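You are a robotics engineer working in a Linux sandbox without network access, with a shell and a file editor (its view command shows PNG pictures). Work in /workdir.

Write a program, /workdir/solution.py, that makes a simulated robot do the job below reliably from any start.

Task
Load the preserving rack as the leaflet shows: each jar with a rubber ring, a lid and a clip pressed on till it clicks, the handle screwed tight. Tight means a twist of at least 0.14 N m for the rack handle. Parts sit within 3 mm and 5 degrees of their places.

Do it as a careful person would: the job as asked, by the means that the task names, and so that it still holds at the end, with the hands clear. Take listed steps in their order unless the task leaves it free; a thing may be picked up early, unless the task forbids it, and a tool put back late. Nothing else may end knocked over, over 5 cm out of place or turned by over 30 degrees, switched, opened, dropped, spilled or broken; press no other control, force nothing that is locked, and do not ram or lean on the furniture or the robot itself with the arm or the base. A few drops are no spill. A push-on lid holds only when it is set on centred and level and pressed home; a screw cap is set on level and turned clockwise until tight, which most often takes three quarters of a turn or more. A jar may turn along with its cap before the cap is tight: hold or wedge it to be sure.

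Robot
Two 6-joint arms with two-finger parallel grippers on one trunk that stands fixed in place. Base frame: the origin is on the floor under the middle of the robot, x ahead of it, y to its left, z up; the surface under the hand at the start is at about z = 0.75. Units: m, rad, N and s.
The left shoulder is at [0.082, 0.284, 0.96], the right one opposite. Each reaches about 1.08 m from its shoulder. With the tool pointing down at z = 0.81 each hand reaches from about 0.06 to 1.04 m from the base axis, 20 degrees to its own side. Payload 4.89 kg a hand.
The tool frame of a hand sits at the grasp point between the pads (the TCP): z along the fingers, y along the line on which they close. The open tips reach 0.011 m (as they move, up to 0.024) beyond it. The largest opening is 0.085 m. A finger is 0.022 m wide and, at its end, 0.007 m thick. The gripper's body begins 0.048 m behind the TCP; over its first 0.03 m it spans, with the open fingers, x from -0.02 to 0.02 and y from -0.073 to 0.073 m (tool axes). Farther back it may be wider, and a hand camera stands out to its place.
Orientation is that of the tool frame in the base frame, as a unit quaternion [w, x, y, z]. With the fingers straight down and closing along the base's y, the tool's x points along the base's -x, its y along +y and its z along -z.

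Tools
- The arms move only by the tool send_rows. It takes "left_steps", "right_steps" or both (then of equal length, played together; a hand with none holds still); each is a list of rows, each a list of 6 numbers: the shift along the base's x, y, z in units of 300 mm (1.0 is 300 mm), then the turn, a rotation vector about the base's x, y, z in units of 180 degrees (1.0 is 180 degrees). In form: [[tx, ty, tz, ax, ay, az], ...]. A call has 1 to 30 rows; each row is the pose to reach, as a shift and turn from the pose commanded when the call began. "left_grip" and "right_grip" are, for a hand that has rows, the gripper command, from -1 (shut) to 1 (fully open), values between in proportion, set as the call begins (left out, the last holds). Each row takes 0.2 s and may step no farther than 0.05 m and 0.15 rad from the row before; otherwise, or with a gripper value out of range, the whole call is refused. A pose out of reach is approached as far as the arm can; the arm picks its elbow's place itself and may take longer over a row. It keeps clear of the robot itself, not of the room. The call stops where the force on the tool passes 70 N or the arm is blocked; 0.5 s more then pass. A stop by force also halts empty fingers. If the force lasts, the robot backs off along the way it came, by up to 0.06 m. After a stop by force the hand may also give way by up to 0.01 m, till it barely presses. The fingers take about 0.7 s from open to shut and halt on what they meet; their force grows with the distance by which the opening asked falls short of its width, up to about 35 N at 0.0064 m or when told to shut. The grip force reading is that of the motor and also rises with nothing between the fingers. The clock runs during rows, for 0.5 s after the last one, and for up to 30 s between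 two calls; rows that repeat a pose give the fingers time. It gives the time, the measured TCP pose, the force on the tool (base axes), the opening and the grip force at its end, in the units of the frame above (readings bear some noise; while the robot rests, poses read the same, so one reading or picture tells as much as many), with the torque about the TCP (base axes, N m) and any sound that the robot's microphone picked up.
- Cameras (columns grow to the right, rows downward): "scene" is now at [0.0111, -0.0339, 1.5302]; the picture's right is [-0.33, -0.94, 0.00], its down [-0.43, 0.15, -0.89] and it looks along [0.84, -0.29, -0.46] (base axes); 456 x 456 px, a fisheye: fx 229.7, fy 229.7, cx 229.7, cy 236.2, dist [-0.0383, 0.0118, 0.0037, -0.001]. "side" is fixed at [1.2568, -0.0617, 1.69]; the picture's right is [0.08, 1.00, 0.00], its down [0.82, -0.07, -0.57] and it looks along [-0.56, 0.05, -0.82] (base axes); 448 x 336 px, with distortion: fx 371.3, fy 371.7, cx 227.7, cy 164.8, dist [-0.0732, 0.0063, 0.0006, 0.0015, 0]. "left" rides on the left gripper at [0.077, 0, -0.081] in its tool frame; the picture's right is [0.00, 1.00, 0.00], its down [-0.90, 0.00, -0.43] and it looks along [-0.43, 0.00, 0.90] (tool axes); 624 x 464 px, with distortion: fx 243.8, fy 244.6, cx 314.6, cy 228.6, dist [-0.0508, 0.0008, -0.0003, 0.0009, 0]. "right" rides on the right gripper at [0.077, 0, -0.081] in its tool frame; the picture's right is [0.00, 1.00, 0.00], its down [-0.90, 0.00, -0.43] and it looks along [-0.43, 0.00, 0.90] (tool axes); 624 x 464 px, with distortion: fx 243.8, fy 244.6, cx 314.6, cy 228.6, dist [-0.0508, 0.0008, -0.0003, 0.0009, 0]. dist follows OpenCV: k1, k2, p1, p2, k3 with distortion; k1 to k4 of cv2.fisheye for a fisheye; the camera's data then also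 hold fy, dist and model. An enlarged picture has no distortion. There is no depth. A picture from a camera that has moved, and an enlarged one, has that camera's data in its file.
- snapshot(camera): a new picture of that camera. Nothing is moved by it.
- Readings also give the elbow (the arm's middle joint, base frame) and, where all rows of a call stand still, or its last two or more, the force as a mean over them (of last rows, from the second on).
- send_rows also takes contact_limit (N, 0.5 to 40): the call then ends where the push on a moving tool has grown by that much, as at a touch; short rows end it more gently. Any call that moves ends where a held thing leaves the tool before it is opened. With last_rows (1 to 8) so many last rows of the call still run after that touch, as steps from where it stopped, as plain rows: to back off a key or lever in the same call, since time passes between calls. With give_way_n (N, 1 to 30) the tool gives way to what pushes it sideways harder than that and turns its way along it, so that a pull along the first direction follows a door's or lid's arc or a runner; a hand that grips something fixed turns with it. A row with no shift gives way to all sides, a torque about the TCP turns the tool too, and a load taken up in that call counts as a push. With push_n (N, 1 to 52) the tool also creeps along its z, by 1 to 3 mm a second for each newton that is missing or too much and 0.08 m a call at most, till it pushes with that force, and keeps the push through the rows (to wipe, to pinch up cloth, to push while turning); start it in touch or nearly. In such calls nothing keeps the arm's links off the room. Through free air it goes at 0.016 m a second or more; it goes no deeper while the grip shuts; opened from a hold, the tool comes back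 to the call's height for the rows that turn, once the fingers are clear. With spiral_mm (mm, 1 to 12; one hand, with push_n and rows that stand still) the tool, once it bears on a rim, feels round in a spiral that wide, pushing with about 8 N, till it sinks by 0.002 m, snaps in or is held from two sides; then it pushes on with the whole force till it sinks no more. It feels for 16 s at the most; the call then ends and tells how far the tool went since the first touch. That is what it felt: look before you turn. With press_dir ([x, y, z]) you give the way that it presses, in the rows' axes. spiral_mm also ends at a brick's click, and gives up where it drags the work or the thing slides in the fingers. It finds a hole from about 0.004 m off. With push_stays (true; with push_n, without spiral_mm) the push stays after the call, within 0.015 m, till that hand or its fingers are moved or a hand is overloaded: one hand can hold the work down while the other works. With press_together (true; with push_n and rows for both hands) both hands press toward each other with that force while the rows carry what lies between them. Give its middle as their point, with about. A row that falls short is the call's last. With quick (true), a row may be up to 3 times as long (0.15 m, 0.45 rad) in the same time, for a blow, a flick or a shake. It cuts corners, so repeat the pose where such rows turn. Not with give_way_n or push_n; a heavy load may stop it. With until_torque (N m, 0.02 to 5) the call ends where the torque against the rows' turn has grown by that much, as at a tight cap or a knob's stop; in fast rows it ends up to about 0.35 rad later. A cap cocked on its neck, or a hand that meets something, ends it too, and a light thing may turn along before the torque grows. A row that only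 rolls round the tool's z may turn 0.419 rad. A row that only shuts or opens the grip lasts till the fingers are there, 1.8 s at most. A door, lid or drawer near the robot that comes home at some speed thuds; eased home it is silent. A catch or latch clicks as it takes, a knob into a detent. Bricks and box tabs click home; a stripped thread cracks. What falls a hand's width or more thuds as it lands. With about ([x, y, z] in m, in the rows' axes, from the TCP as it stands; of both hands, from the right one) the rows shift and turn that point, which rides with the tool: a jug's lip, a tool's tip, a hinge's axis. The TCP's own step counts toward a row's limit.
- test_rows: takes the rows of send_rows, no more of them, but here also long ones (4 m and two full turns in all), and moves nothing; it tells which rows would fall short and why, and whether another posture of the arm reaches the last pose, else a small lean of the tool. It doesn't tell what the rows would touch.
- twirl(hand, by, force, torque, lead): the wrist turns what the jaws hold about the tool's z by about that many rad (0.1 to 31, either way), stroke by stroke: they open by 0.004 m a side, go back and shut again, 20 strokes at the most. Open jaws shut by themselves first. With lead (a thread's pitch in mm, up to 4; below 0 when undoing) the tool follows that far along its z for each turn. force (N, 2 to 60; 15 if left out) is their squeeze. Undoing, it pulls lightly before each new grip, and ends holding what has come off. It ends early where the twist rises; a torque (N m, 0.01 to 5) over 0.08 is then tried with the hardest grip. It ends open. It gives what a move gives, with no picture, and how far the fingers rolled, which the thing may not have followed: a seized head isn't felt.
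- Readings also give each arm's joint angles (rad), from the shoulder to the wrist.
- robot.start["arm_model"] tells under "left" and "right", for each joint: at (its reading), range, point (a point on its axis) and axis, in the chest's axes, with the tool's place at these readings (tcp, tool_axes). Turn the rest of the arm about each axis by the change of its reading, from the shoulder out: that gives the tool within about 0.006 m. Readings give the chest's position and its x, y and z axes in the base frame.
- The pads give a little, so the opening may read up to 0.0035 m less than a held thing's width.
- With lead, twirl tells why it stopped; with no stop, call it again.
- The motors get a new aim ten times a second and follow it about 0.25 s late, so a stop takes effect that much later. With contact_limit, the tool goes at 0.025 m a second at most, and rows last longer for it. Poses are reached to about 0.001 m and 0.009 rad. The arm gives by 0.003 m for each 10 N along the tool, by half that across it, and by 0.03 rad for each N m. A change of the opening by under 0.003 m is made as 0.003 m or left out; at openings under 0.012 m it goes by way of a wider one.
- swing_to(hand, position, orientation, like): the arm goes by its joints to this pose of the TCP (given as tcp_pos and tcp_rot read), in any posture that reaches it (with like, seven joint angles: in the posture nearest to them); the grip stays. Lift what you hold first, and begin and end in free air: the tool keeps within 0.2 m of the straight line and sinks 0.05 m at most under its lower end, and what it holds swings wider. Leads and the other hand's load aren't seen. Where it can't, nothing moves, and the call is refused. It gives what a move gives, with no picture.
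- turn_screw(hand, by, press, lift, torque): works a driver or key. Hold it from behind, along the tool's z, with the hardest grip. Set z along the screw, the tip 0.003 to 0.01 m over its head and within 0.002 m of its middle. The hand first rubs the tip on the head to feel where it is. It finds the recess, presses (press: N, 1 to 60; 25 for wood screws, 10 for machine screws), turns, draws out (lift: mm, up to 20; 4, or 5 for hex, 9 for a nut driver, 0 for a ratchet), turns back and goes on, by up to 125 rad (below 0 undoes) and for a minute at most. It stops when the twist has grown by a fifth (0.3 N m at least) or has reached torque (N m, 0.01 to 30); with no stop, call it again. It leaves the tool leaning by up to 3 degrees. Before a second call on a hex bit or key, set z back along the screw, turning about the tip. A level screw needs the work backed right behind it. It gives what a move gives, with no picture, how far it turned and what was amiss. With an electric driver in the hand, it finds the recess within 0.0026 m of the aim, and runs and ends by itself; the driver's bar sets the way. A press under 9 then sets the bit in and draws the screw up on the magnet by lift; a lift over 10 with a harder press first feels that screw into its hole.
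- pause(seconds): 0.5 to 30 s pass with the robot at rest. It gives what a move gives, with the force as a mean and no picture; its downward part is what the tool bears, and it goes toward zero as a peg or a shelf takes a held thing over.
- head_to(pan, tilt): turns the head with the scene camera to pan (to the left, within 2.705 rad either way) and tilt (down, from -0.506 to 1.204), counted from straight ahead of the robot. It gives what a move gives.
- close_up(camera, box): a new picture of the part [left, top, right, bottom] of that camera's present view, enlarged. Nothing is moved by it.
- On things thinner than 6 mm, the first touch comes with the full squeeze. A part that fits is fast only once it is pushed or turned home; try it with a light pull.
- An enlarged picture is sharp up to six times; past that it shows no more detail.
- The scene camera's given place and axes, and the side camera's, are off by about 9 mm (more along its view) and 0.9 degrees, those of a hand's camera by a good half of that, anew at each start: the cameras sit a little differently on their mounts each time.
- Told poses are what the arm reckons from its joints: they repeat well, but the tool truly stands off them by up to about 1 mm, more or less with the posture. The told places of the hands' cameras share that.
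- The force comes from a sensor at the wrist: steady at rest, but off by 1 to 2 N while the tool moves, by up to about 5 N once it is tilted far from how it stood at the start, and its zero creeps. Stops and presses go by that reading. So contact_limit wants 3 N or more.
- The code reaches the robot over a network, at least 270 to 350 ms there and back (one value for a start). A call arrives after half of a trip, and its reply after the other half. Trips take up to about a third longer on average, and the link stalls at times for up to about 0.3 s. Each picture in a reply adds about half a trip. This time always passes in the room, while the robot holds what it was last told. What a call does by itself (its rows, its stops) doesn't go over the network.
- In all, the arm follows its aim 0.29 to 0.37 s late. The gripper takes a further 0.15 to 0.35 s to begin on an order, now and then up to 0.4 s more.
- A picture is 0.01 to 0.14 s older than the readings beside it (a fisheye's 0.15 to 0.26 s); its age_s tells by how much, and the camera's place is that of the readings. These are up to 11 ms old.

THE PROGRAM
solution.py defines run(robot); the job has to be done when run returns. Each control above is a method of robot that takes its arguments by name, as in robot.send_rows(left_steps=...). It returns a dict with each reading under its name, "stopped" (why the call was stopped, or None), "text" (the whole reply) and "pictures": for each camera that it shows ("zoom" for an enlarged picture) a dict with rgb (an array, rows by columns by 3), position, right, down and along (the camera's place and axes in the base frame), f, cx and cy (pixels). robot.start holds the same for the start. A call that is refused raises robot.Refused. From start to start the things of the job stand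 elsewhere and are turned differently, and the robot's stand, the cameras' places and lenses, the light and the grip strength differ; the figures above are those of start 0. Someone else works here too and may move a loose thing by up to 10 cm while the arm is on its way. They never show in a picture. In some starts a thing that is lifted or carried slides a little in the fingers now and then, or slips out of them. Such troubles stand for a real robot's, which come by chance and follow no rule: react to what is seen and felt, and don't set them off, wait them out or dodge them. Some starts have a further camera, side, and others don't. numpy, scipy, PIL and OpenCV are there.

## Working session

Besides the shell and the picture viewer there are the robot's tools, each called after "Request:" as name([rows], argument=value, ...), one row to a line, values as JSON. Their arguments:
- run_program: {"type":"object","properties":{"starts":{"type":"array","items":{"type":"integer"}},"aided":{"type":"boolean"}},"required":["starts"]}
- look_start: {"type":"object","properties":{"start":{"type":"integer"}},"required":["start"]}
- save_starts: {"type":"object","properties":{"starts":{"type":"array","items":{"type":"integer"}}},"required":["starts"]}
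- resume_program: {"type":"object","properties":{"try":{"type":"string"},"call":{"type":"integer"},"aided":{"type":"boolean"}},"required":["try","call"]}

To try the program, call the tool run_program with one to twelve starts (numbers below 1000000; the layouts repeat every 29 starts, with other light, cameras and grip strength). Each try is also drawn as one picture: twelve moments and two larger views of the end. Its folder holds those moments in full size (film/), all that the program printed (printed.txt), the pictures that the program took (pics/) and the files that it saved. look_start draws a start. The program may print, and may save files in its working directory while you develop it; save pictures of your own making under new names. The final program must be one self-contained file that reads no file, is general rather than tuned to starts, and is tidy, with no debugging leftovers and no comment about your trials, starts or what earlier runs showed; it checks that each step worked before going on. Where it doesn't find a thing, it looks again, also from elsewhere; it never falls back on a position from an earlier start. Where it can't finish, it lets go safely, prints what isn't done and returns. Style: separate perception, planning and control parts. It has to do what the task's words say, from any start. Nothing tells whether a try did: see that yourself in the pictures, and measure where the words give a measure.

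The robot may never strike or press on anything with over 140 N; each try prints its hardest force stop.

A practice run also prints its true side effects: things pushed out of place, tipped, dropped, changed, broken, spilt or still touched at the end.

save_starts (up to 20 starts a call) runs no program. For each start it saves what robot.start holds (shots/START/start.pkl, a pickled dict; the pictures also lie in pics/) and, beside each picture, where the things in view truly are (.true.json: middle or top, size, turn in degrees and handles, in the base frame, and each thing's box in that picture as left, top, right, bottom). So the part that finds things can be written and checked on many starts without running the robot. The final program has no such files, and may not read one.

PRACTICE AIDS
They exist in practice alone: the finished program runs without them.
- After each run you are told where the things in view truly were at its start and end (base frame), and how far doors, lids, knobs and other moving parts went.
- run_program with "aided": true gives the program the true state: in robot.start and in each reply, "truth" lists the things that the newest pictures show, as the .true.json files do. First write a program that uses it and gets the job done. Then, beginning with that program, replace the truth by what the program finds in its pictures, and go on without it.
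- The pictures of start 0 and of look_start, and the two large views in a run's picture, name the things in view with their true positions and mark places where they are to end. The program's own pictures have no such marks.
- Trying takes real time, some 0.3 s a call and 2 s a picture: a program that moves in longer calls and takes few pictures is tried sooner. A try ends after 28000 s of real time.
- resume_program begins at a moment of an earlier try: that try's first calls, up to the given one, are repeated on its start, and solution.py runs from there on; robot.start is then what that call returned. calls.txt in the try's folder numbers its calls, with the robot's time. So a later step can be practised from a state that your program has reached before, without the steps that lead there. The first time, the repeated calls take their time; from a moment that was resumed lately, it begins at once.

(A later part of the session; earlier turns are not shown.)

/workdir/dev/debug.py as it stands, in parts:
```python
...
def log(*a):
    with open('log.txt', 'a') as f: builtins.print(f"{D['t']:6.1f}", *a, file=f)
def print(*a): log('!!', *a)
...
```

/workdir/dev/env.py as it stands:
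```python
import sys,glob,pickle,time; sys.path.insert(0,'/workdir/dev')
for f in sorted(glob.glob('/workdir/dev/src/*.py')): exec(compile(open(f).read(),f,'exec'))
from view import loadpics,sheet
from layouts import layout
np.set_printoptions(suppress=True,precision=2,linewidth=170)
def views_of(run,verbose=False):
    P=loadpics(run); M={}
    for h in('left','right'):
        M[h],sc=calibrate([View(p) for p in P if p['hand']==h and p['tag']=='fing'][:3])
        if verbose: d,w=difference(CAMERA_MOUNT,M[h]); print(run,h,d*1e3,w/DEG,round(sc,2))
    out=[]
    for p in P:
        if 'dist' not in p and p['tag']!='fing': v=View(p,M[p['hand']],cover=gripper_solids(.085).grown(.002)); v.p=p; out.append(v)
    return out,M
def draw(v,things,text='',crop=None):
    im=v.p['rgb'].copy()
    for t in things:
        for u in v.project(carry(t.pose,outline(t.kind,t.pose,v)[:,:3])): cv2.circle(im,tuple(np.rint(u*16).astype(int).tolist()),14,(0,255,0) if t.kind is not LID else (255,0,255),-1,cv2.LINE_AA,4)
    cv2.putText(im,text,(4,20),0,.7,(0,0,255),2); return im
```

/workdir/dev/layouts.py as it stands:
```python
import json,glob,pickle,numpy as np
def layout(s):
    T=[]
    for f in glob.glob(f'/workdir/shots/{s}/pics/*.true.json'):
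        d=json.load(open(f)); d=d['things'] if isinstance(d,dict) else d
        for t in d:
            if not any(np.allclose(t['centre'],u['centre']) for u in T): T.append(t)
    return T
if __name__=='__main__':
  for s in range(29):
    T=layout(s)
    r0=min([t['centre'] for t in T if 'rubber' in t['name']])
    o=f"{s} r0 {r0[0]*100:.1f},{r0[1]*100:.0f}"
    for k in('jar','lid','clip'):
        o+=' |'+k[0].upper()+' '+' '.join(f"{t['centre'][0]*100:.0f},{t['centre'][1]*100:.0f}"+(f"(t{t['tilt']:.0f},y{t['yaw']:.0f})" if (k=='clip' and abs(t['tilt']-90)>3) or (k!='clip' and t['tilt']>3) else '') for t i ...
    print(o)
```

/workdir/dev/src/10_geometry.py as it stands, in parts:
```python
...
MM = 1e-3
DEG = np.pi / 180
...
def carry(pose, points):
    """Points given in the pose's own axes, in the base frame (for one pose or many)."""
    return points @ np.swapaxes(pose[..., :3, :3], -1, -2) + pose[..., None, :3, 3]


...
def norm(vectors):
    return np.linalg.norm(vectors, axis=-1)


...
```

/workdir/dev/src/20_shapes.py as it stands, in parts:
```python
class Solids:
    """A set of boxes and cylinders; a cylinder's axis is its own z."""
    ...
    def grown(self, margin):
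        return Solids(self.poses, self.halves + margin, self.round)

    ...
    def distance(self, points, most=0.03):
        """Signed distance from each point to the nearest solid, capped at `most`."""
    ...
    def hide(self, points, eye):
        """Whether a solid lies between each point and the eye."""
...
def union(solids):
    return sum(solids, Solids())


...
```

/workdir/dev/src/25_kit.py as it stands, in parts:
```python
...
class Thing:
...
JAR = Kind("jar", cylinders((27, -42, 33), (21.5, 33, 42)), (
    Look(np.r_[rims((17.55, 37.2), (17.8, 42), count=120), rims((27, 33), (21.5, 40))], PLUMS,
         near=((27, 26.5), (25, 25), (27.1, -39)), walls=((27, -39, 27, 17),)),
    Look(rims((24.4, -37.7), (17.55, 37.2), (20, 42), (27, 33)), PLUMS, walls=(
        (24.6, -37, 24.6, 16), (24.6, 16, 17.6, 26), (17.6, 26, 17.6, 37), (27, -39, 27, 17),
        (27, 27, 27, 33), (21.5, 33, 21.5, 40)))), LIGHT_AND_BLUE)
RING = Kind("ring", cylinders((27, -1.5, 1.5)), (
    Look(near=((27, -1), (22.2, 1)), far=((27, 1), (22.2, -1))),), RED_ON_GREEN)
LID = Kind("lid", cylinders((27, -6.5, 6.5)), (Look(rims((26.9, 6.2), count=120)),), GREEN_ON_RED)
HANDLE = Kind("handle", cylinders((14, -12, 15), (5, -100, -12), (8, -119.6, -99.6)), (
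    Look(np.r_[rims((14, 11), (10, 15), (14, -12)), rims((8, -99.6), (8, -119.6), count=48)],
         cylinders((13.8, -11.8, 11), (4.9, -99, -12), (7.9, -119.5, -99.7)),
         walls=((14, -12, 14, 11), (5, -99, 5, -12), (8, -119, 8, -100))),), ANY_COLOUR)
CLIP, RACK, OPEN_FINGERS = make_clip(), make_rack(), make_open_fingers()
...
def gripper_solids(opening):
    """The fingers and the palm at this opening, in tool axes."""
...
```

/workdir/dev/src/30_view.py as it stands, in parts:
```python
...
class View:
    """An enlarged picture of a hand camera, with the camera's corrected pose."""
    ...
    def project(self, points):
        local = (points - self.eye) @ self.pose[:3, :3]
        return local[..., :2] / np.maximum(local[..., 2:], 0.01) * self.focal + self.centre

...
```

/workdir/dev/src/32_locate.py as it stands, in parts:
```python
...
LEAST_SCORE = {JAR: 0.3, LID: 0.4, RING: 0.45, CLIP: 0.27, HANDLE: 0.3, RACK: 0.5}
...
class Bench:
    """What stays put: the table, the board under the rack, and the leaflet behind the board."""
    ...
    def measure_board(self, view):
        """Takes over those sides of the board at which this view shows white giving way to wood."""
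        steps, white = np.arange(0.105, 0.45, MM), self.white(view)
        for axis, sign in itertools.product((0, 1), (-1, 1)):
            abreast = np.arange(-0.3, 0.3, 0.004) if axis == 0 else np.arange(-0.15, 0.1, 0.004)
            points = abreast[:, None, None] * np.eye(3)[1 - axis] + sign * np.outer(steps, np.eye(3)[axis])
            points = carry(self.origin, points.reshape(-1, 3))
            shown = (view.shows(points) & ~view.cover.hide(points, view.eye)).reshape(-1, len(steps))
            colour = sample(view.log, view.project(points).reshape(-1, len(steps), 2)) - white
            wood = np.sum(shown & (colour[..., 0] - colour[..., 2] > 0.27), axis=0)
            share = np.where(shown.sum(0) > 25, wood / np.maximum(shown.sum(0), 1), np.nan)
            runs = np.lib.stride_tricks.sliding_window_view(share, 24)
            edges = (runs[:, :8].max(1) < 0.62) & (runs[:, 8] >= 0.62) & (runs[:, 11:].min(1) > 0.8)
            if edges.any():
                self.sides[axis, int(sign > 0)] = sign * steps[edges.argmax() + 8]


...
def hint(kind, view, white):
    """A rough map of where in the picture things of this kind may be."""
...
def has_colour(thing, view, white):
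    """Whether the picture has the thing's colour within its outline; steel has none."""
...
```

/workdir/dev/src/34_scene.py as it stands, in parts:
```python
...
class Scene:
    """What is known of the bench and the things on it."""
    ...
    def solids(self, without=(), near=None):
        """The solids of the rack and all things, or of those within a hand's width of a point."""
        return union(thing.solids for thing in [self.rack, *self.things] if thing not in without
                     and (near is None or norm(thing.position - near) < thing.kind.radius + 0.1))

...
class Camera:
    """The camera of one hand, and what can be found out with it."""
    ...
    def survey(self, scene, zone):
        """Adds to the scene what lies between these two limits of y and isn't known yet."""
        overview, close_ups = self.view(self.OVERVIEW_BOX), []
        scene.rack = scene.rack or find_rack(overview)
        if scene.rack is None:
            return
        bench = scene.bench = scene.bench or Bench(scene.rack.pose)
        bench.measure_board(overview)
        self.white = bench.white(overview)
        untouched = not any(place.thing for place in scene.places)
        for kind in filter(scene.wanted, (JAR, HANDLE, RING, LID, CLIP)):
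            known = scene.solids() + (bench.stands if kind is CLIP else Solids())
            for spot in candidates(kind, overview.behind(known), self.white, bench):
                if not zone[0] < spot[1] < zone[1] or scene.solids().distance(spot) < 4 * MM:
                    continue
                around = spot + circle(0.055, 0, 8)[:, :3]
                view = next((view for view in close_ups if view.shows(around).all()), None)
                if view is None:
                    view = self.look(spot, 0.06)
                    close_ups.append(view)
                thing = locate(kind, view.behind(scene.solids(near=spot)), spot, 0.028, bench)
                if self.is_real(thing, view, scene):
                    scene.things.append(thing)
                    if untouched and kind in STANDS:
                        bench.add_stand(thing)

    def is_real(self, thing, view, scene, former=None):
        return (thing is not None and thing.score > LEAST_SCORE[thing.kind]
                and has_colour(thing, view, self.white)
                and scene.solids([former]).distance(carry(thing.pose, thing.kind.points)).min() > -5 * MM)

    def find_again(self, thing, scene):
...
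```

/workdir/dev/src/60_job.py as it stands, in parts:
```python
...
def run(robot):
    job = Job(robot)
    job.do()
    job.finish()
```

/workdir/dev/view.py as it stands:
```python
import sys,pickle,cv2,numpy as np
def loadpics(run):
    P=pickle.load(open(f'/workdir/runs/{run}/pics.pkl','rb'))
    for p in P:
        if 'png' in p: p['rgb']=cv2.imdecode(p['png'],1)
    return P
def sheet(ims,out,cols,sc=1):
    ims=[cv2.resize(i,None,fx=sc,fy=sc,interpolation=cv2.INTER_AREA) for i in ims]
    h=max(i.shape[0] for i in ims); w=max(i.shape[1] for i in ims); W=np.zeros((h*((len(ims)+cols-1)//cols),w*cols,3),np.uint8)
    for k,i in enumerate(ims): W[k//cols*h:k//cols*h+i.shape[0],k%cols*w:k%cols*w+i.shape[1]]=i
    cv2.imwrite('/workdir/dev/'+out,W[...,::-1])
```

```bash
cd /workdir/dev; cat > sv.py <<'E'
"first survey of each run against the layout"
import sys,re,glob,numpy as np
from layouts import layout
N=dict(jar='plum jar',ring='rubber ring',lid='glass lid',clip='spring clip')
def judge(s,found):
    T=[t for t in layout(s%29)]; r0=np.array(min(t['centre'] for t in T if 'rubber' in t['name'])); T.append(dict(name='handle',centre=r0+[0,.17,.112],tilt=0)); o={}; bad=[]; used=set()
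    for k,p,tilt,sc in found:
        c=[(np.linalg.norm(np.array(t['centre'])*1e3-p),i) for i,t in enumerate(T) if t['name']==N.get(k,k)]; d,i=min(c)
        if d<12: used.add(i); o.setdefault(k,[]).append(f"{sc:.2f}"+(f"(d{d:.0f},t{tilt:.0f}/{T[i]['tilt']})" if d>3.5 or abs(abs(90-tilt)-abs(90-T[i]['tilt']))>6 else ''))
        else: bad.append(f"FALSE {k}{np.round(p).astype(int).tolist()} t{tilt:.0f} s{sc:.2f} d{d:.0f}")
    bad+=[f"MISS {t['name']}{t['centre']} t{t['tilt']}" for i,t in enumerate(T) if i not in used]
    print(s,' | '.join(k+' '+' '.join(v) for k,v in o.items()),*['\n     '+b for b in bad])
if __name__=='__main__':
  for r in sorted(glob.glob(f'/workdir/runs/{sys.argv[1]}_start*')):
    txt=open(r+'/log.txt').read().split('MOVE')[0]
    judge(int(r.split('start')[1]),[(m[0],np.array(list(map(float,m[1:4]))),float(m[4]),float(m[5])) for m in re.findall(r'^ +(\w+) \((\S+),(\S+),(\S+)\) t(\d+) s(\S+)',txt,re.M)])
    if len(sys.argv)>2: print(*[l for l in txt.split('\n') if 'survey' in l or 'calib' in l],sep='\n')
E
python3 sv.py 012 v
```

```text
11 jar 0.70 0.63 0.68 0.55 0.53 | handle 0.66 | ring 0.89(d7,t0/0) 0.89(d7,t0/0) 0.89(d7,t0/0) 0.89(d8,t0/0) 0.88 0.87 | clip 0.54(d4,t90/117) 0.63 0.55 0.47 0.41 | lid 0.72 0.90 0.46(d4,t0/21) 0.69 0.50(d5,t0/20) 0.43(d4,t0/21) 0.65 
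     FALSE jar[628, -122, 804] t0 s0.60 d12 
     FALSE jar[628, -122, 804] t0 s0.54 d12 
     FALSE clip[675, 24, 782] t0 s0.35 d63 
     MISS plum jar[0.627, -0.125, 0.792] t0
   2.9 calib left True d[ 2.7  0.5 -2. ] r1.0
   7.9 calib right True d[3.7 0.1 0.5] r0.2
  14.4 survey p35 cpu10 [-500.  129. -500.  500.] 
  40.5 survey p70 cpu11 [-500.  130. -500.  500.] 
  75.7 survey p90 cpu17 [-199.  132. -500.  339.] 
2 jar 0.68 0.69 0.73 0.53 0.58 0.55 0.75 0.56 0.59 0.55 | handle 0.59 | ring 0.88 0.87 0.86 0.84(d7,t0/0) | lid 0.87 0.50 0.88 0.88 0.80 0.89 0.66 0.61 0.53 0.42 | clip 0.71 0.34(d3,t90/77) 0.49 
     FALSE clip[989, 87, 773] t96 s0.27 d75 
     MISS spring clip[0.883, 0.215, 0.767] t117
   2.6 calib left True d[-0.2  8.2 11.3] r0.1
   7.8 calib right True d[ 1.   0.6 -2.4] r0.4
  14.6 survey p30 cpu11 [-200.  129. -500.  500.] 
  41.1 survey p61 cpu16 [-200.  130. -500.  500.] 
  81.6 survey p77 cpu15 [-200.  131. -500.  500.] 
23 handle 0.70 | ring 0.93 0.92 0.92 0.92 | lid 0.58 0.69 0.41(d3,t0/22) 0.78(d10,t14/18) 0.58(d7,t0/18) 0.44(d11,t14/18) | clip 0.36(d6,t90/71) 0.56 0.55 0.54 0.60 | jar 0.68 0.72 0.77 0.50 0.33(d5,t90/90) 0.61 
     FALSE clip[658, -680, 770] t0 s0.30 d772 
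     MISS glass lid[0.605, 0.004, 0.763] t14
   2.7 calib left True d[0.8 1.1 2.9] r0.6
   8.8 calib right True d[-1.1 -5.1 -4.3] r0.3
  15.4 survey p30 cpu7 [-500.  130. -500.  500.] 
  38.0 survey p65 cpu12 [-201.  129. -500.  500.] 
  76.0 survey p91 cpu21 [-201.  129. -500.  339.] 
4 jar 0.48 0.61 0.68 0.69 0.58 | handle 0.65 | ring 0.89 0.88 0.88 0.88 | lid 0.82 0.55 0.83 0.83 0.64(d4,t0/0) 0.46 0.65(d4,t6/0) 0.47 | clip 0.65 0.68 0.54 0.69 0.72 0.45 0.71 
     FALSE clip[1048, 157, 770] t0 s0.33 d117 
     MISS glass lid[0.853, -0.426, 0.767] t23
   2.6 calib left True d[ 2.4  1.8 -0.3] r0.2
   8.3 calib right True d[-9.   4.7  4.2] r0.6
  14.6 survey p34 cpu10 [-201.  129. -500.  500.] 
  40.0 survey p60 cpu16 [-200.  129. -500.  500.] 
  75.2 survey p80 cpu19 [-199.  130. -500.  338.] 
```

```bash
cd /workdir/dev; cat > rp.py <<'E'
"replay of stored pictures"
exec(open('/workdir/dev/env.py').read())
from sv import judge
KINDS={k.name:k for k in(JAR,RING,LID,CLIP,HANDLE,RACK)}
def load(run):
    P=[]
    with open(f'/workdir/runs/{run}/pics.pkl','rb') as f:
        while True:
            try: P.append(pickle.load(f))
            except EOFError: return P
def mkview(p):
    p=dict(p,rgb=cv2.imdecode(p['jpg'],1)); v=View(p,p['mount'],gripper_solids(p['opening']+MM)); v.p=p; return v
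class FakeArm: pass
class FakeCam(Camera):
    def __init__(s,ps):
        s.ps=ps; s.arm=FakeArm(); s.arm.pose=ps[0]['tcp']; s.arm.opening=ps[0]['opening']; s.mount=ps[0]['mount']; s.white=ps[0]['white']; s.views=[mkview(p) for p in ps]; s.n=0
    def view(s,l): return s.views[0]
    def look(s,point,radius):
        s.n+=1; V=s.views[1:] or s.views
        return min(V,key=lambda v:np.abs((v.project(point)-v.size/2)/v.size).max())
def scene_of(p):
    sc=Scene(); mk=lambda t:Thing(KINDS[t[0]],t[1].copy(),t[2]); sc.rack=mk(p['rack']); sc.things=[mk(t) for t in p['things']]
    sc.bench=Bench(sc.rack.pose); sc.bench.sides=p['sides']; sc.bench.stands=Solids(*p['stands'])
    for pl,i in zip(sc.places,p['placed']): pl.thing=None if i is None else sc.things[i]
    return sc
def stations(P):
    G=[]
    for p in P:
        if p['tag']=='survey':
            if tuple(p['limits'])==Camera.OVERVIEW_BOX: G.append([])
            G[-1].append(p)
    return G
def resurvey(run):
    sc=Scene(); cams=[]
    for g in stations(load(run))[:3]:
        c=FakeCam(g); c.survey(sc,g[0]['subject']); cams.append(c)
    print('looks',[c.n for c in cams],'sides',sc.bench.sides.ravel()*1e3)
    judge(int(run.split('start')[1]),[(t.kind.name,t.position*1e3,t.tilt/DEG,t.score) for t in sc.things]); return sc,cams
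def hintsheet(c,kind):
    v=c.views[0]; im=(v.p['rgb']*.5+hint(kind,v,c.white)[...,None]*127).astype(np.uint8); return im
E
python3 - <<'E'
def sub(f,a,b):
    f='/workdir/dev/src/'+f; s=open(f).read(); assert s.count(a)==1,(f,a,s.count(a)); open(f,'w').write(s.replace(a,b))
sub('32_locate.py','''            runs = np.lib.stride_tricks.sliding_window_view(share, 24)
            edges = (runs[:, :8].max(1) < 0.62) & (runs[:, 8] >= 0.62) & (runs[:, 11:].min(1) > 0.8)
''','''            runs = np.lib.stride_tricks.sliding_window_view(share, 26)
            edges = (runs[:, :8].max(1) < 0.55) & (runs[:, 8:].min(1) >= 0.55)
''')
sub('34_scene.py','''                if not zone[0] < spot[1] < zone[1] or scene.solids().distance(spot) < 4 * MM:
                    continue
''','''                same = union(thing.solids for thing in scene.things if thing.kind is kind)
                if not zone[0] < spot[1] < zone[1] or same.grown(8 * MM).hide(spot[None], overview.eye):
                    continue
''')
sub('34_scene.py','''        return (thing is not None and thing.score > LEAST_SCORE[thing.kind]
                and has_colour(thing, view, self.white)
                and scene.solids([former]).distance(carry(thing.pose, thing.kind.points)).min() > -5 * MM)
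''','''        """Whether a match is good, has the right colour and isn't in the room of another thing."""
        if thing is None or thing.score < LEAST_SCORE[thing.kind]:
            return False
        taken = scene.solids([former]).distance(carry(thing.pose, thing.kind.points * 0.9)) < 0
        return (taken.mean() < 0.15 and has_colour(thing, view, self.white)
                and all(norm(other.position - thing.position) > 0.012
                        for other in scene.things if other.kind is thing.kind and other is not former))
''')
E
cat > /tmp/r1.py <<'E'
exec(open('/workdir/dev/rp.py').read())
ims=[]
for r in sys.argv[1:]:
    t0=time.time(); sc,cams=resurvey(r); print('cpu',round(time.time()-t0))
    for c in cams: ims.append(draw(c.views[0],[t for t in sc.things]))
    for c in cams: ims.append(hintsheet(c,CLIP))
sheet(ims[:12],'a.png',3,1)
E
export OMP_NUM_THREADS=1; python3 /tmp/r1.py 012_start11 012_start4 > /tmp/o1 & python3 /tmp/r1.py 012_start2 012_start23 ; wait; cat /tmp/o1
```

```text
looks [22, 28, 12] sides [-200.  131. -339.  338.]
2 jar 0.67 0.69 0.73 0.74 | handle 0.58 | ring 0.88 0.87 0.86 0.84(d7,t0/0) | lid 0.86 0.88 0.79 0.88 | clip 0.71 0.62 0.60 0.49 
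     FALSE clip[989, 87, 773] t96 s0.28 d75
cpu 38
looks [23, 30, 19] sides [-202.  129. -340.  339.]
23 handle 0.70 | ring 0.90(d8,t1/0) 0.90(d7,t1/0) 0.89(d6,t1/0) 0.88(d6,t1/0) | clip 0.60 0.56 0.55 0.54 | lid 0.72 0.78 | jar 0.67 0.72 0.77 0.49 
     FALSE lid[925, -291, 756] t0 s0.48 d17 
     FALSE clip[657, -680, 770] t0 s0.30 d772 
     FALSE clip[895, -376, 770] t0 s0.32 d545 
     FALSE clip[626, 130, 770] t0 s0.34 d42 
     MISS glass lid[0.605, 0.004, 0.763] t14 
     MISS glass lid[0.917, -0.282, 0.768] t0
cpu 40
looks [27, 34, 18] sides [-199.  132. -340.  339.]
11 jar 0.74 0.70 0.63 0.68 | handle 0.66 | ring 0.89(d7,t0/0) 0.89(d7,t0/0) 0.89(d8,t0/0) 0.89(d7,t0/0) | clip 0.70 0.63 0.55 0.47 | lid 0.71 0.90 0.73 0.77 
     FALSE clip[969, -424, 770] t0 s0.30 d488 
     FALSE clip[812, 288, 770] t93 s0.27 d88
cpu 39
looks [24, 23, 17] sides [-199.  130. -339.  337.]
4 jar 0.48 0.61 0.69 0.68 | handle 0.65 | ring 0.89 0.88 0.88 0.88 | lid 0.81 0.83 0.83 0.76 | clip 0.65 0.68 0.53 0.45 
     FALSE clip[776, -447, 764] t96 s0.31 d622 
     FALSE clip[906, -423, 770] t0 s0.28 d589 
     FALSE clip[1048, 157, 770] t0 s0.32 d117
cpu 42
```

View /workdir/dev/a.png

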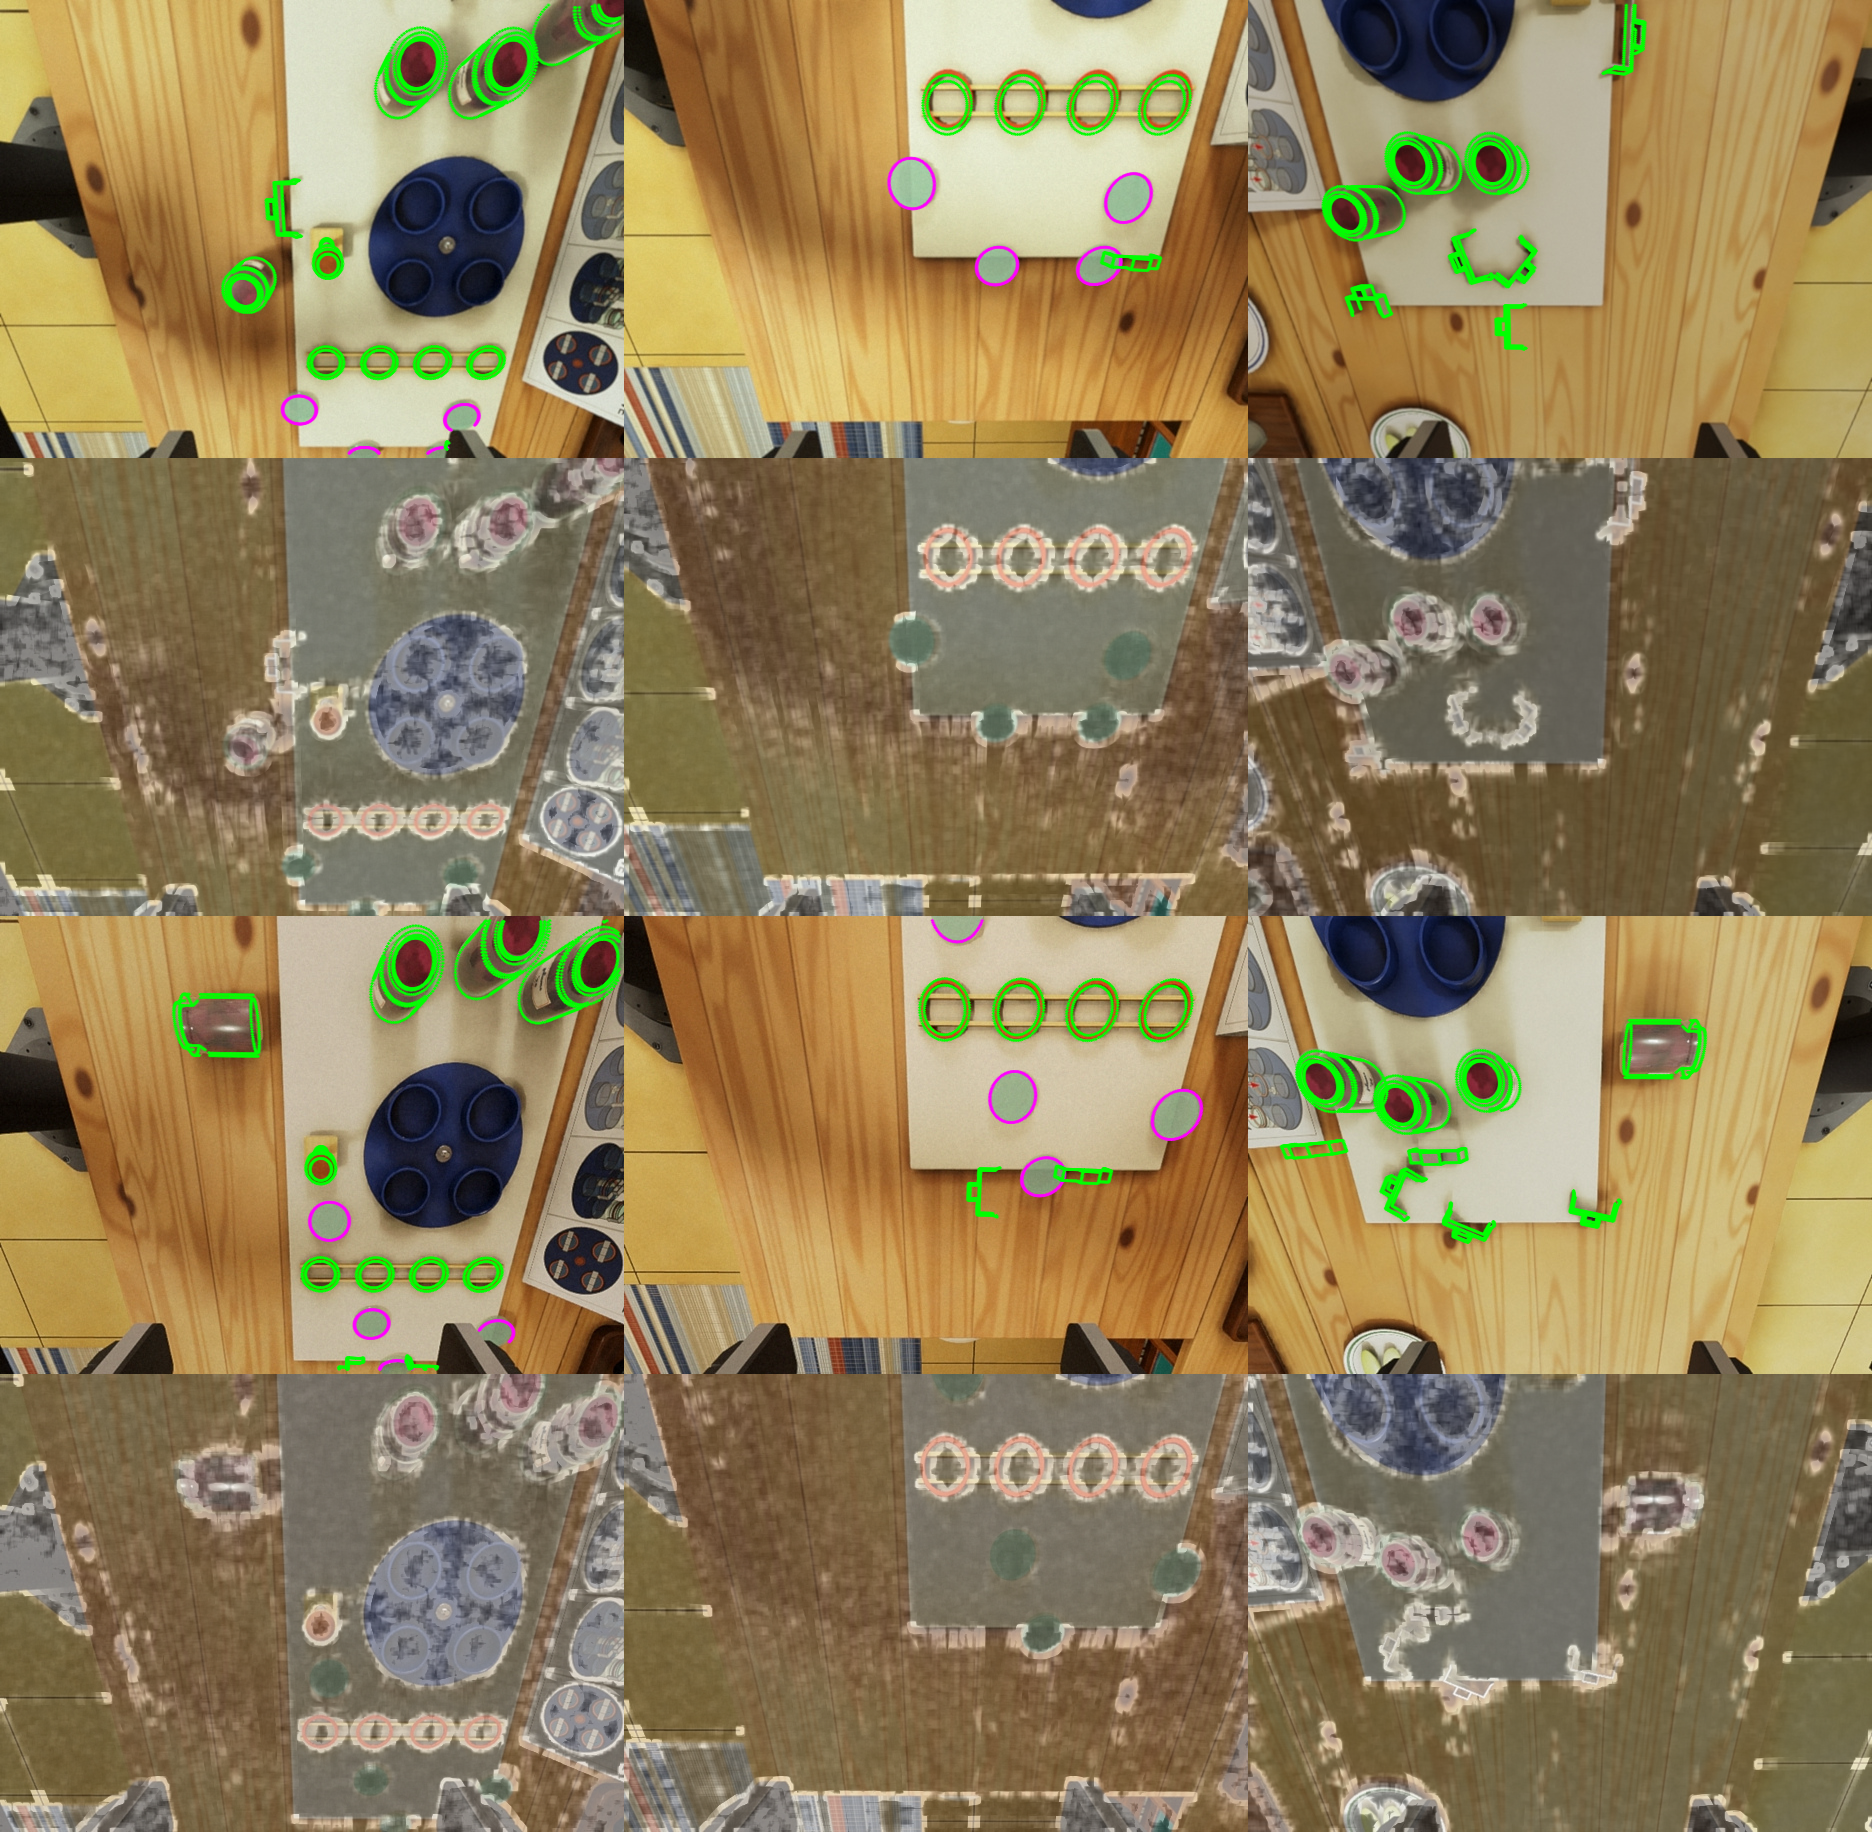

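```bash
cd /workdir/dev; ls; ls src; wc -l src/*; cat build.py; ls /workdir /workdir/runs 2>/dev/null | head -60
```

```text
a.png
b.png
ba0.py
ba1.py
build.py
c.png
cal2.py
cal3.py
cal4.py
cals011.pkl
d.png
debug.py
e.png
env.py
exp_survey.py
fcal.py
fing.npy
fit0.py
h.png
j.png
layouts.py
lib0.py
m1.png
m2.png
mont.py
old.py
rackcal.pkl
rp.py
show.py
src
sv.py
view.py
x_survey.py
10_geometry.py
20_shapes.py
25_kit.py
30_view.py
32_locate.py
34_scene.py
40_kinematics.py
42_grips.py
44_planner.py
50_arm.py
60_job.py
   94 src/10_geometry.py
  100 src/20_shapes.py
  167 src/25_kit.py
  226 src/30_view.py
  212 src/32_locate.py
  176 src/34_scene.py
   77 src/40_kinematics.py
   70 src/42_grips.py
  166 src/44_planner.py
  119 src/50_arm.py
  218 src/60_job.py
 1625 total
import sys,glob
s=''.join(open(f).read() for f in sorted(glob.glob('/workdir/dev/src/*.py')))
for f in sys.argv[1:]: s+=open('/workdir/dev/'+f).read()
compile(s,'solution.py','exec'); open('/workdir/solution.py','w').write(s); print(len(s.split('\n')),'lines')
/workdir:
dev
pics
runs
shots
solution.py
start0

/workdir/runs:
003_start4
004_start0
005_start0
006_start0
006_start4
006_start9
007_start0
007_start13
007_start14
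007_start23
007_start26
007_start3
008_start26
009_start16
009_start22
010_start1
010_start11
010_start2
010_start20
010_start23
010_start4
010_start5
010_start9
011_start11
011_start2
011_start23
011_start4
011_start9
012_start11
012_start2
012_start23
012_start4
```

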